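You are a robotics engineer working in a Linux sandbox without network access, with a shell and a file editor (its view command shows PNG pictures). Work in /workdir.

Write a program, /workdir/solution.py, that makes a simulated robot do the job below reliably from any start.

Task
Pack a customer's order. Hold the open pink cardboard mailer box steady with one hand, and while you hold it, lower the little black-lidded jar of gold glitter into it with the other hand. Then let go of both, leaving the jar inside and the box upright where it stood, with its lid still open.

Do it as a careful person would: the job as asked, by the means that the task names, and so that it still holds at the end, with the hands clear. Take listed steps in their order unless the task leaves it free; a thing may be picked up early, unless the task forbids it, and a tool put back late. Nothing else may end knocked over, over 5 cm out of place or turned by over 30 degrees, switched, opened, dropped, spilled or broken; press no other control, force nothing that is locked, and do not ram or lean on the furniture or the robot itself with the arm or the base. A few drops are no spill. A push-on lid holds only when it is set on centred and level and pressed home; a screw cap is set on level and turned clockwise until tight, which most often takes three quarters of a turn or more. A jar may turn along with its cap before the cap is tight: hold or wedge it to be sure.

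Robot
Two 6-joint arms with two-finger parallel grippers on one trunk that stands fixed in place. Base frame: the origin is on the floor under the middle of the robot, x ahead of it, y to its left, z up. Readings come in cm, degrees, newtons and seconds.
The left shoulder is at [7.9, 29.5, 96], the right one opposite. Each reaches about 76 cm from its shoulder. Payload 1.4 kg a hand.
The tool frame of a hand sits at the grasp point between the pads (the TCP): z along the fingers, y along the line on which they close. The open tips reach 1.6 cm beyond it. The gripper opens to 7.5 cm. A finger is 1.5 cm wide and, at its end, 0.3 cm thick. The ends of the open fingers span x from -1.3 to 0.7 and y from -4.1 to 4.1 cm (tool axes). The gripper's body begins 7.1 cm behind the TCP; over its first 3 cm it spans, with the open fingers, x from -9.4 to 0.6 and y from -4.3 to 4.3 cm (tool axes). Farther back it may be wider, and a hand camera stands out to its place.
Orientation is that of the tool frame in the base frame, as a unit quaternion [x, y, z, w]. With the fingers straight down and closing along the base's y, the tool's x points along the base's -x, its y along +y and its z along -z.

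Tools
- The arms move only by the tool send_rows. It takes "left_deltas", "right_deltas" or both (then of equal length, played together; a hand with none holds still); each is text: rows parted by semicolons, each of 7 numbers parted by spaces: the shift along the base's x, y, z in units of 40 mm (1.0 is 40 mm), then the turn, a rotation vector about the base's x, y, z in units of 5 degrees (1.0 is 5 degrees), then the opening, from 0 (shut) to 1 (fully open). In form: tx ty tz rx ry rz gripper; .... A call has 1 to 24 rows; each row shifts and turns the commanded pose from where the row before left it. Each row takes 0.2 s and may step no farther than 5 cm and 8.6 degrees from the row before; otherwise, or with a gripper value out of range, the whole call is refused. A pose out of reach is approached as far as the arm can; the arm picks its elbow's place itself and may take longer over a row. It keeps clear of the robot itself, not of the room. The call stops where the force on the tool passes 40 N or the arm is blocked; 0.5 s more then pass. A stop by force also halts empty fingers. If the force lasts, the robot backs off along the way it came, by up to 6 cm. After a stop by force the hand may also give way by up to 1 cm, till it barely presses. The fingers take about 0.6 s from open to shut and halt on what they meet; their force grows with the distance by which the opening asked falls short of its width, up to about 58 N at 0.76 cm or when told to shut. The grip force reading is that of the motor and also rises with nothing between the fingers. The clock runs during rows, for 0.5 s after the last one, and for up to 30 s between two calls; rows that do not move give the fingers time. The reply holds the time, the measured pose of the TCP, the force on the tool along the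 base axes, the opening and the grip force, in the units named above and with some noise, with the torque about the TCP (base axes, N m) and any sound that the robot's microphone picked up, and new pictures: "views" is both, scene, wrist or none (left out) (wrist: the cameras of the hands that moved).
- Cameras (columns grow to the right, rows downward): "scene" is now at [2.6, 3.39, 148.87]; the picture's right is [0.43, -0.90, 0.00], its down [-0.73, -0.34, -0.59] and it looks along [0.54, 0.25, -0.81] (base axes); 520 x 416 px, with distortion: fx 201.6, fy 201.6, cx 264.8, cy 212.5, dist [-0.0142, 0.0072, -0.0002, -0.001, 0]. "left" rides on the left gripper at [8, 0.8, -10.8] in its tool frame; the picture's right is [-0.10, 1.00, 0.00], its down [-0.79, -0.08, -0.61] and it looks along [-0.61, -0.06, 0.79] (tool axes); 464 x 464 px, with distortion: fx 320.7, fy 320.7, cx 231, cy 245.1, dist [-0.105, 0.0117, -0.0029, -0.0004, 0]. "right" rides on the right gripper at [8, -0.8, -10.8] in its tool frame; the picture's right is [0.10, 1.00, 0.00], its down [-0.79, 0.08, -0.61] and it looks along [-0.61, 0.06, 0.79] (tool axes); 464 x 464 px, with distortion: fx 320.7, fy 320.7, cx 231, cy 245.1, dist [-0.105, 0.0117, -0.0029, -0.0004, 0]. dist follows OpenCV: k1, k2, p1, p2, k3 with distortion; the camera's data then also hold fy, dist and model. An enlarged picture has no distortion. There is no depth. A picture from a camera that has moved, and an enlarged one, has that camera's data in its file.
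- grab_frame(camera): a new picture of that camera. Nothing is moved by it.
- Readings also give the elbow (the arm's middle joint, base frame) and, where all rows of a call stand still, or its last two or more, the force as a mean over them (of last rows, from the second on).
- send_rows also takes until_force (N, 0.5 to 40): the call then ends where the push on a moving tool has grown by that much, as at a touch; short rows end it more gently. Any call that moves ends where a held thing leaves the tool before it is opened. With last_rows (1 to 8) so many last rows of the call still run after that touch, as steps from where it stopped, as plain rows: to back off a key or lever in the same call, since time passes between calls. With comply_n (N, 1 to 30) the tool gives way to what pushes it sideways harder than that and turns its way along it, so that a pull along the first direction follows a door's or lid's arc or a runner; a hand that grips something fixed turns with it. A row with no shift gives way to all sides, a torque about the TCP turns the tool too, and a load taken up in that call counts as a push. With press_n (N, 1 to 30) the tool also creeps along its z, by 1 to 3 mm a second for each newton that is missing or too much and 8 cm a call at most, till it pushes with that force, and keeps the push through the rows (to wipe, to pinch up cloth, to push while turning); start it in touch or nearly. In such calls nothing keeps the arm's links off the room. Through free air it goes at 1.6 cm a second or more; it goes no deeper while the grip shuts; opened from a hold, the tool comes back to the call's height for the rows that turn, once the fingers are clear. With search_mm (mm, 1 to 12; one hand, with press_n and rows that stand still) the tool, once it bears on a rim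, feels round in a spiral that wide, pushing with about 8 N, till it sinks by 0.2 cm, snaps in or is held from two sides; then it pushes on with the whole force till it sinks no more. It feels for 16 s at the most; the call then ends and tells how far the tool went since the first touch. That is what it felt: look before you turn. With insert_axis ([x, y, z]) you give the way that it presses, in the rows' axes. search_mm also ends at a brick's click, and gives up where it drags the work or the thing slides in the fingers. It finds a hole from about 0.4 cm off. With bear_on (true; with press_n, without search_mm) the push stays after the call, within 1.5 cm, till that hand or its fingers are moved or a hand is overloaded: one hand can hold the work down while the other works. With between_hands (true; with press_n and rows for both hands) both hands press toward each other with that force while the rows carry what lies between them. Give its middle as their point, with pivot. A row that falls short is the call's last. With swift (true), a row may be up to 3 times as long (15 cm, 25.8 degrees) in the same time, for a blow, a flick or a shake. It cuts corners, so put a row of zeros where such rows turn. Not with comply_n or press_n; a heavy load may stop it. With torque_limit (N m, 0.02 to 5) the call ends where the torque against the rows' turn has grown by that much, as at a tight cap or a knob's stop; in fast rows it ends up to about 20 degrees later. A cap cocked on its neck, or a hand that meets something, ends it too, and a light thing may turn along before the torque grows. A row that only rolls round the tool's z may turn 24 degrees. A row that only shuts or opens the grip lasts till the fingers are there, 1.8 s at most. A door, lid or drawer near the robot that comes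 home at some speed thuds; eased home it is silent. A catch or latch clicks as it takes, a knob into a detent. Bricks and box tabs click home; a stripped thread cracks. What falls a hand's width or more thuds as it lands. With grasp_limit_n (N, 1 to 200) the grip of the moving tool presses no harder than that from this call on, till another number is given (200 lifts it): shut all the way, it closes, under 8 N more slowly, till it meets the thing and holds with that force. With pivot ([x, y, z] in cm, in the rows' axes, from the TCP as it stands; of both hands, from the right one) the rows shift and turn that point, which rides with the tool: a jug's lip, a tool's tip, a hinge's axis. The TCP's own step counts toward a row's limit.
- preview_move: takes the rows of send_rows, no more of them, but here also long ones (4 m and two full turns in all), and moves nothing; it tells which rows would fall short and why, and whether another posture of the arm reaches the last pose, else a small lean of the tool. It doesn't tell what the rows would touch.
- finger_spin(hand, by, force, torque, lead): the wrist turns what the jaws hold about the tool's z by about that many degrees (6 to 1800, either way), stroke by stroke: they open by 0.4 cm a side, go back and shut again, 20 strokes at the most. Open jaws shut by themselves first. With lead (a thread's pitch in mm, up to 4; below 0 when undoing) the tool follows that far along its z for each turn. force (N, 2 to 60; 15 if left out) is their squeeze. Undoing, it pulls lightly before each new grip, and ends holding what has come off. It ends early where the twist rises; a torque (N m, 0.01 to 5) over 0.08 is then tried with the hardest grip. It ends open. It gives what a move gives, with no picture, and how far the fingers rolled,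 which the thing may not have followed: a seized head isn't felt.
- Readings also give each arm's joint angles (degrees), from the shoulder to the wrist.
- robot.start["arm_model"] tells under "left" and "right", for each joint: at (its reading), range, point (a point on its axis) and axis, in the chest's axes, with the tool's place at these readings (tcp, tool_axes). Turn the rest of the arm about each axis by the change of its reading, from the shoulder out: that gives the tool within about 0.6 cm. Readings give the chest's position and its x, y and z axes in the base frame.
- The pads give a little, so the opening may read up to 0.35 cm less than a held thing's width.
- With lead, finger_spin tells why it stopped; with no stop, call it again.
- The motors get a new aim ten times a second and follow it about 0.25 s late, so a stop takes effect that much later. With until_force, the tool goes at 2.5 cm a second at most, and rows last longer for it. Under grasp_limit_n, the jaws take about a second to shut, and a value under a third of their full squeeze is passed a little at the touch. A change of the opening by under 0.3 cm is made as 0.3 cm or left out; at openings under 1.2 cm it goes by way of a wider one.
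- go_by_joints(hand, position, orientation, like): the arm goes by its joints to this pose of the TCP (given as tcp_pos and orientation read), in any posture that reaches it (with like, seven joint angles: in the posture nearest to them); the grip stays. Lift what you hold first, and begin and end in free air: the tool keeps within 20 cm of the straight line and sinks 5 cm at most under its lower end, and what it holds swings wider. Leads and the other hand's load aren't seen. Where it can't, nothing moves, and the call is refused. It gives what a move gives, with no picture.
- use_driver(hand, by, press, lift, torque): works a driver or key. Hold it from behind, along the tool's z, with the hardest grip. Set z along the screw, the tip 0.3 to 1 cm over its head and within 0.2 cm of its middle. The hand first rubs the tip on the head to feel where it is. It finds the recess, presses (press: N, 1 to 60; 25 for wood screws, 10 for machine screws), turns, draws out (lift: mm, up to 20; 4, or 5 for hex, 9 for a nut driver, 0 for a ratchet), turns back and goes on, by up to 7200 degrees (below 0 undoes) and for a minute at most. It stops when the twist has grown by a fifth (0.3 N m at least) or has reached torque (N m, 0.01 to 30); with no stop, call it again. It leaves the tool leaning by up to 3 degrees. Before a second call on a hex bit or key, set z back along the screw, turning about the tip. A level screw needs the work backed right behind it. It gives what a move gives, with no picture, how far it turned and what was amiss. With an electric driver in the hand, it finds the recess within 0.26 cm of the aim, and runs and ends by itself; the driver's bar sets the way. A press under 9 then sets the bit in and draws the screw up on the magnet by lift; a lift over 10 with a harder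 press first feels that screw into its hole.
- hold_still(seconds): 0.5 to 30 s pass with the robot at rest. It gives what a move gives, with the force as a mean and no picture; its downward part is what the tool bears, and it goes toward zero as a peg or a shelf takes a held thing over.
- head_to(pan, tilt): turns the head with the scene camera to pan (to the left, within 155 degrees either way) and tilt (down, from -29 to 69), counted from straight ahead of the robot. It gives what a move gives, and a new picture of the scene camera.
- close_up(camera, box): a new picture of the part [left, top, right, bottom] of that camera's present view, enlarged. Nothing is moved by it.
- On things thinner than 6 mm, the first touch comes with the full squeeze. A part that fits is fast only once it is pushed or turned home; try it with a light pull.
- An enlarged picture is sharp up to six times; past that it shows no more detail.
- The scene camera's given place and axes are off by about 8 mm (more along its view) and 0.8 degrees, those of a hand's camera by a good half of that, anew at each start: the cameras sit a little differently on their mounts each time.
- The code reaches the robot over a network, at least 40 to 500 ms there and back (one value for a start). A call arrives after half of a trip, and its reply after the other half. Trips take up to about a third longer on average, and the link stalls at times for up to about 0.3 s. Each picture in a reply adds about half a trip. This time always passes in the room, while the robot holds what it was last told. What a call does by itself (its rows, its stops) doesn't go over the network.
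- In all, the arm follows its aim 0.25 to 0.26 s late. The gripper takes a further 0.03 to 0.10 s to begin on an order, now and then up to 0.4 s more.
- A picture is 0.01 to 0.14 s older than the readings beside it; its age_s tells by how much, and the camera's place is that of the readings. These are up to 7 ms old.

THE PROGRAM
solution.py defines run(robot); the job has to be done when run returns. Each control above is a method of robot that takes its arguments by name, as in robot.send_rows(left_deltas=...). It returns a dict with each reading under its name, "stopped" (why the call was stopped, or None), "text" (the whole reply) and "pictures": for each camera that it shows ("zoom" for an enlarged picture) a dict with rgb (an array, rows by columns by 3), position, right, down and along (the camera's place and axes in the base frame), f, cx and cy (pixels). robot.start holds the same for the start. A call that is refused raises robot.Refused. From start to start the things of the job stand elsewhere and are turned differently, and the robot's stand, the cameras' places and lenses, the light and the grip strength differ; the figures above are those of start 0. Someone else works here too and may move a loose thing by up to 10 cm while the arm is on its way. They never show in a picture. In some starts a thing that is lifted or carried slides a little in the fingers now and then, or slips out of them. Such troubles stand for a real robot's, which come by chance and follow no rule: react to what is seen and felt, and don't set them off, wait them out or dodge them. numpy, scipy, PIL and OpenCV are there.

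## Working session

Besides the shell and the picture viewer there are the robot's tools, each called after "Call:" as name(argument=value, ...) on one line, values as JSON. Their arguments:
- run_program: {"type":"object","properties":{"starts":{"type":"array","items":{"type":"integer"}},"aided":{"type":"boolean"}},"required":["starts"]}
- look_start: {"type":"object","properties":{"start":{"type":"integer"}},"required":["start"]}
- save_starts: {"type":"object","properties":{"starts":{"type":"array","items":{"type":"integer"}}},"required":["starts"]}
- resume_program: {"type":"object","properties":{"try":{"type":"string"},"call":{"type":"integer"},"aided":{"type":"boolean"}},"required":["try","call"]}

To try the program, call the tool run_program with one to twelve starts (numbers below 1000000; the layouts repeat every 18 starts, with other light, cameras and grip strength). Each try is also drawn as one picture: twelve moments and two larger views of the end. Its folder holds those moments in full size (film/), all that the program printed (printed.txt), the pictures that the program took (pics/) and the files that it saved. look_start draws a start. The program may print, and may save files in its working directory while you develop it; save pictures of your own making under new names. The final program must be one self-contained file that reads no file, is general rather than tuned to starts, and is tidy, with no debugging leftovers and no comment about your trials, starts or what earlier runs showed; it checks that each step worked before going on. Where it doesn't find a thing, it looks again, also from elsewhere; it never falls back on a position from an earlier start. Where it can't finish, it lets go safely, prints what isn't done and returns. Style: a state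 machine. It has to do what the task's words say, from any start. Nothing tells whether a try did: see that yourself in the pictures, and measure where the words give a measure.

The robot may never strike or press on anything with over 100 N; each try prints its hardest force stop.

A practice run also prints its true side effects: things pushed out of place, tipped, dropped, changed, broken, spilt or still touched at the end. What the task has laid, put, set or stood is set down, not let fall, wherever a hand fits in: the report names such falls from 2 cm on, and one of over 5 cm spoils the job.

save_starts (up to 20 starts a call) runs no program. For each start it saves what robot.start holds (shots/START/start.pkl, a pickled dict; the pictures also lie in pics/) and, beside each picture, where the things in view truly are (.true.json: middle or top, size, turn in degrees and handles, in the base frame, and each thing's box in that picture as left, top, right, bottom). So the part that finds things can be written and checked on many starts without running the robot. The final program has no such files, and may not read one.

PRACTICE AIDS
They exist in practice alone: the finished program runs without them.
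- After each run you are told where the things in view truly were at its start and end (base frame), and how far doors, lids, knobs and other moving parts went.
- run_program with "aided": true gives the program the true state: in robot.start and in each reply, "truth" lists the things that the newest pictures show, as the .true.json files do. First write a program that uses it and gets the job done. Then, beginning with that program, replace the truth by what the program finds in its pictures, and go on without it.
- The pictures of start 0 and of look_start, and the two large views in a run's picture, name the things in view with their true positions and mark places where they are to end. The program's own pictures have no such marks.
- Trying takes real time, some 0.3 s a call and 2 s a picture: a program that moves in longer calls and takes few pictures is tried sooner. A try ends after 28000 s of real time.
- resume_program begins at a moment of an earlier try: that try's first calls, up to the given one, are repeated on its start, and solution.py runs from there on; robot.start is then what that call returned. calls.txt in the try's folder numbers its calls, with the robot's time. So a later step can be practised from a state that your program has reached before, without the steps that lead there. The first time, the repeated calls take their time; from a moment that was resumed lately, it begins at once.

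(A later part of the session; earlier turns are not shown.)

View /workdir/runs/045_start70211/film.png

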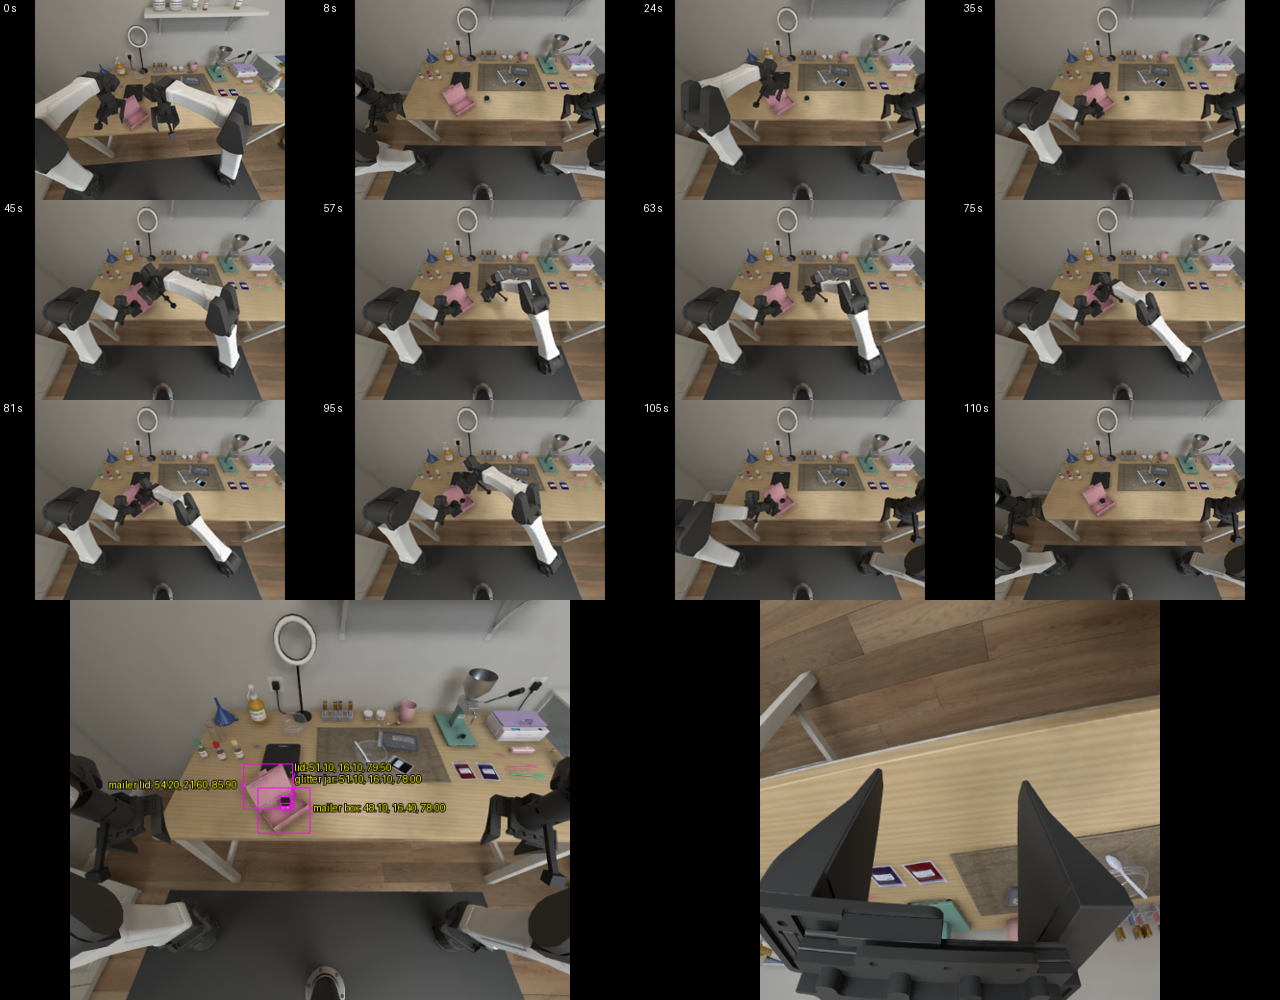

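```bash
cd /workdir && ls -l --time-style=full-iso solution.py && wc -l solution.py && python3 -m py_compile solution.py && echo compiles; grep -nE "open\(|truth|pickle|np\.load|imread|imwrite|\.save\(|DEBUG|debug" solution.py; ls -ld --time-style=full-iso runs/045* runs/046* | head -30
```

```text
-rw-r--r-- 1 agent agent 67877 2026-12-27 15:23:54.009049170 +0000 solution.py
1412 solution.py
compiles
drwxr-xr-x 4 agent agent 4096 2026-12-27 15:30:13.688777705 +0000 runs/045_start70002
drwxr-xr-x 4 agent agent 4096 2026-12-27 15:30:24.400777224 +0000 runs/045_start70021
drwxr-xr-x 4 agent agent 4096 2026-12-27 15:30:28.284777049 +0000 runs/045_start70040
drwxr-xr-x 4 agent agent 4096 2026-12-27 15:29:31.872779583 +0000 runs/045_start70059
drwxr-xr-x 4 agent agent 4096 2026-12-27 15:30:19.476777445 +0000 runs/045_start70078
drwxr-xr-x 4 agent agent 4096 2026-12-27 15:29:40.952779175 +0000 runs/045_start70097
drwxr-xr-x 4 agent agent 4096 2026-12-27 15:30:28.964777019 +0000 runs/045_start70116
drwxr-xr-x 4 agent agent 4096 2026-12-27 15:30:08.716777928 +0000 runs/045_start70135
drwxr-xr-x 4 agent agent 4096 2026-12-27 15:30:37.460776637 +0000 runs/045_start70154
drwxr-xr-x 4 agent agent 4096 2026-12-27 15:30:09.816777878 +0000 runs/045_start70173
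drwxr-xr-x 4 agent agent 4096 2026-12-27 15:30:20.464777400 +0000 runs/045_start70192
drwxr-xr-x 4 agent agent 4096 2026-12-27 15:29:55.288778531 +0000 runs/045_start70211
drwxr-xr-x 4 agent agent 4096 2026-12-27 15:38:32.528755302 +0000 runs/046_start70230
drwxr-xr-x 4 agent agent 4096 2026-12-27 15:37:15.776758749 +0000 runs/046_start70249
drwxr-xr-x 4 agent agent 4096 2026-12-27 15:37:58.120756847 +0000 runs/046_start70268
drwxr-xr-x 4 agent agent 4096 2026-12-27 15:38:54.156754331 +0000 runs/046_start70287
drwxr-xr-x 4 agent agent 4096 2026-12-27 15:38:08.196756395 +0000 runs/046_start70306
drwxr-xr-x 4 agent agent 4096 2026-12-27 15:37:12.552758894 +0000 runs/046_start70325
drwxr-xr-x 4 agent agent 4096 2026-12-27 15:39:30.156752714 +0000 runs/046_start810015
drwxr-xr-x 4 agent agent 4096 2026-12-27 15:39:17.284753292 +0000 runs/046_start810200
drwxr-xr-x 4 agent agent 4096 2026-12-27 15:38:20.144755858 +0000 runs/046_start811811
drwxr-xr-x 4 agent agent 4096 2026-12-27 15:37:29.340758140 +0000 runs/046_start812703
drwxr-xr-x 4 agent agent 4096 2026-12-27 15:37:36.728757808 +0000 runs/046_start813615
drwxr-xr-x 4 agent agent 4096 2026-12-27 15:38:25.176755632 +0000 runs/046_start814507
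```

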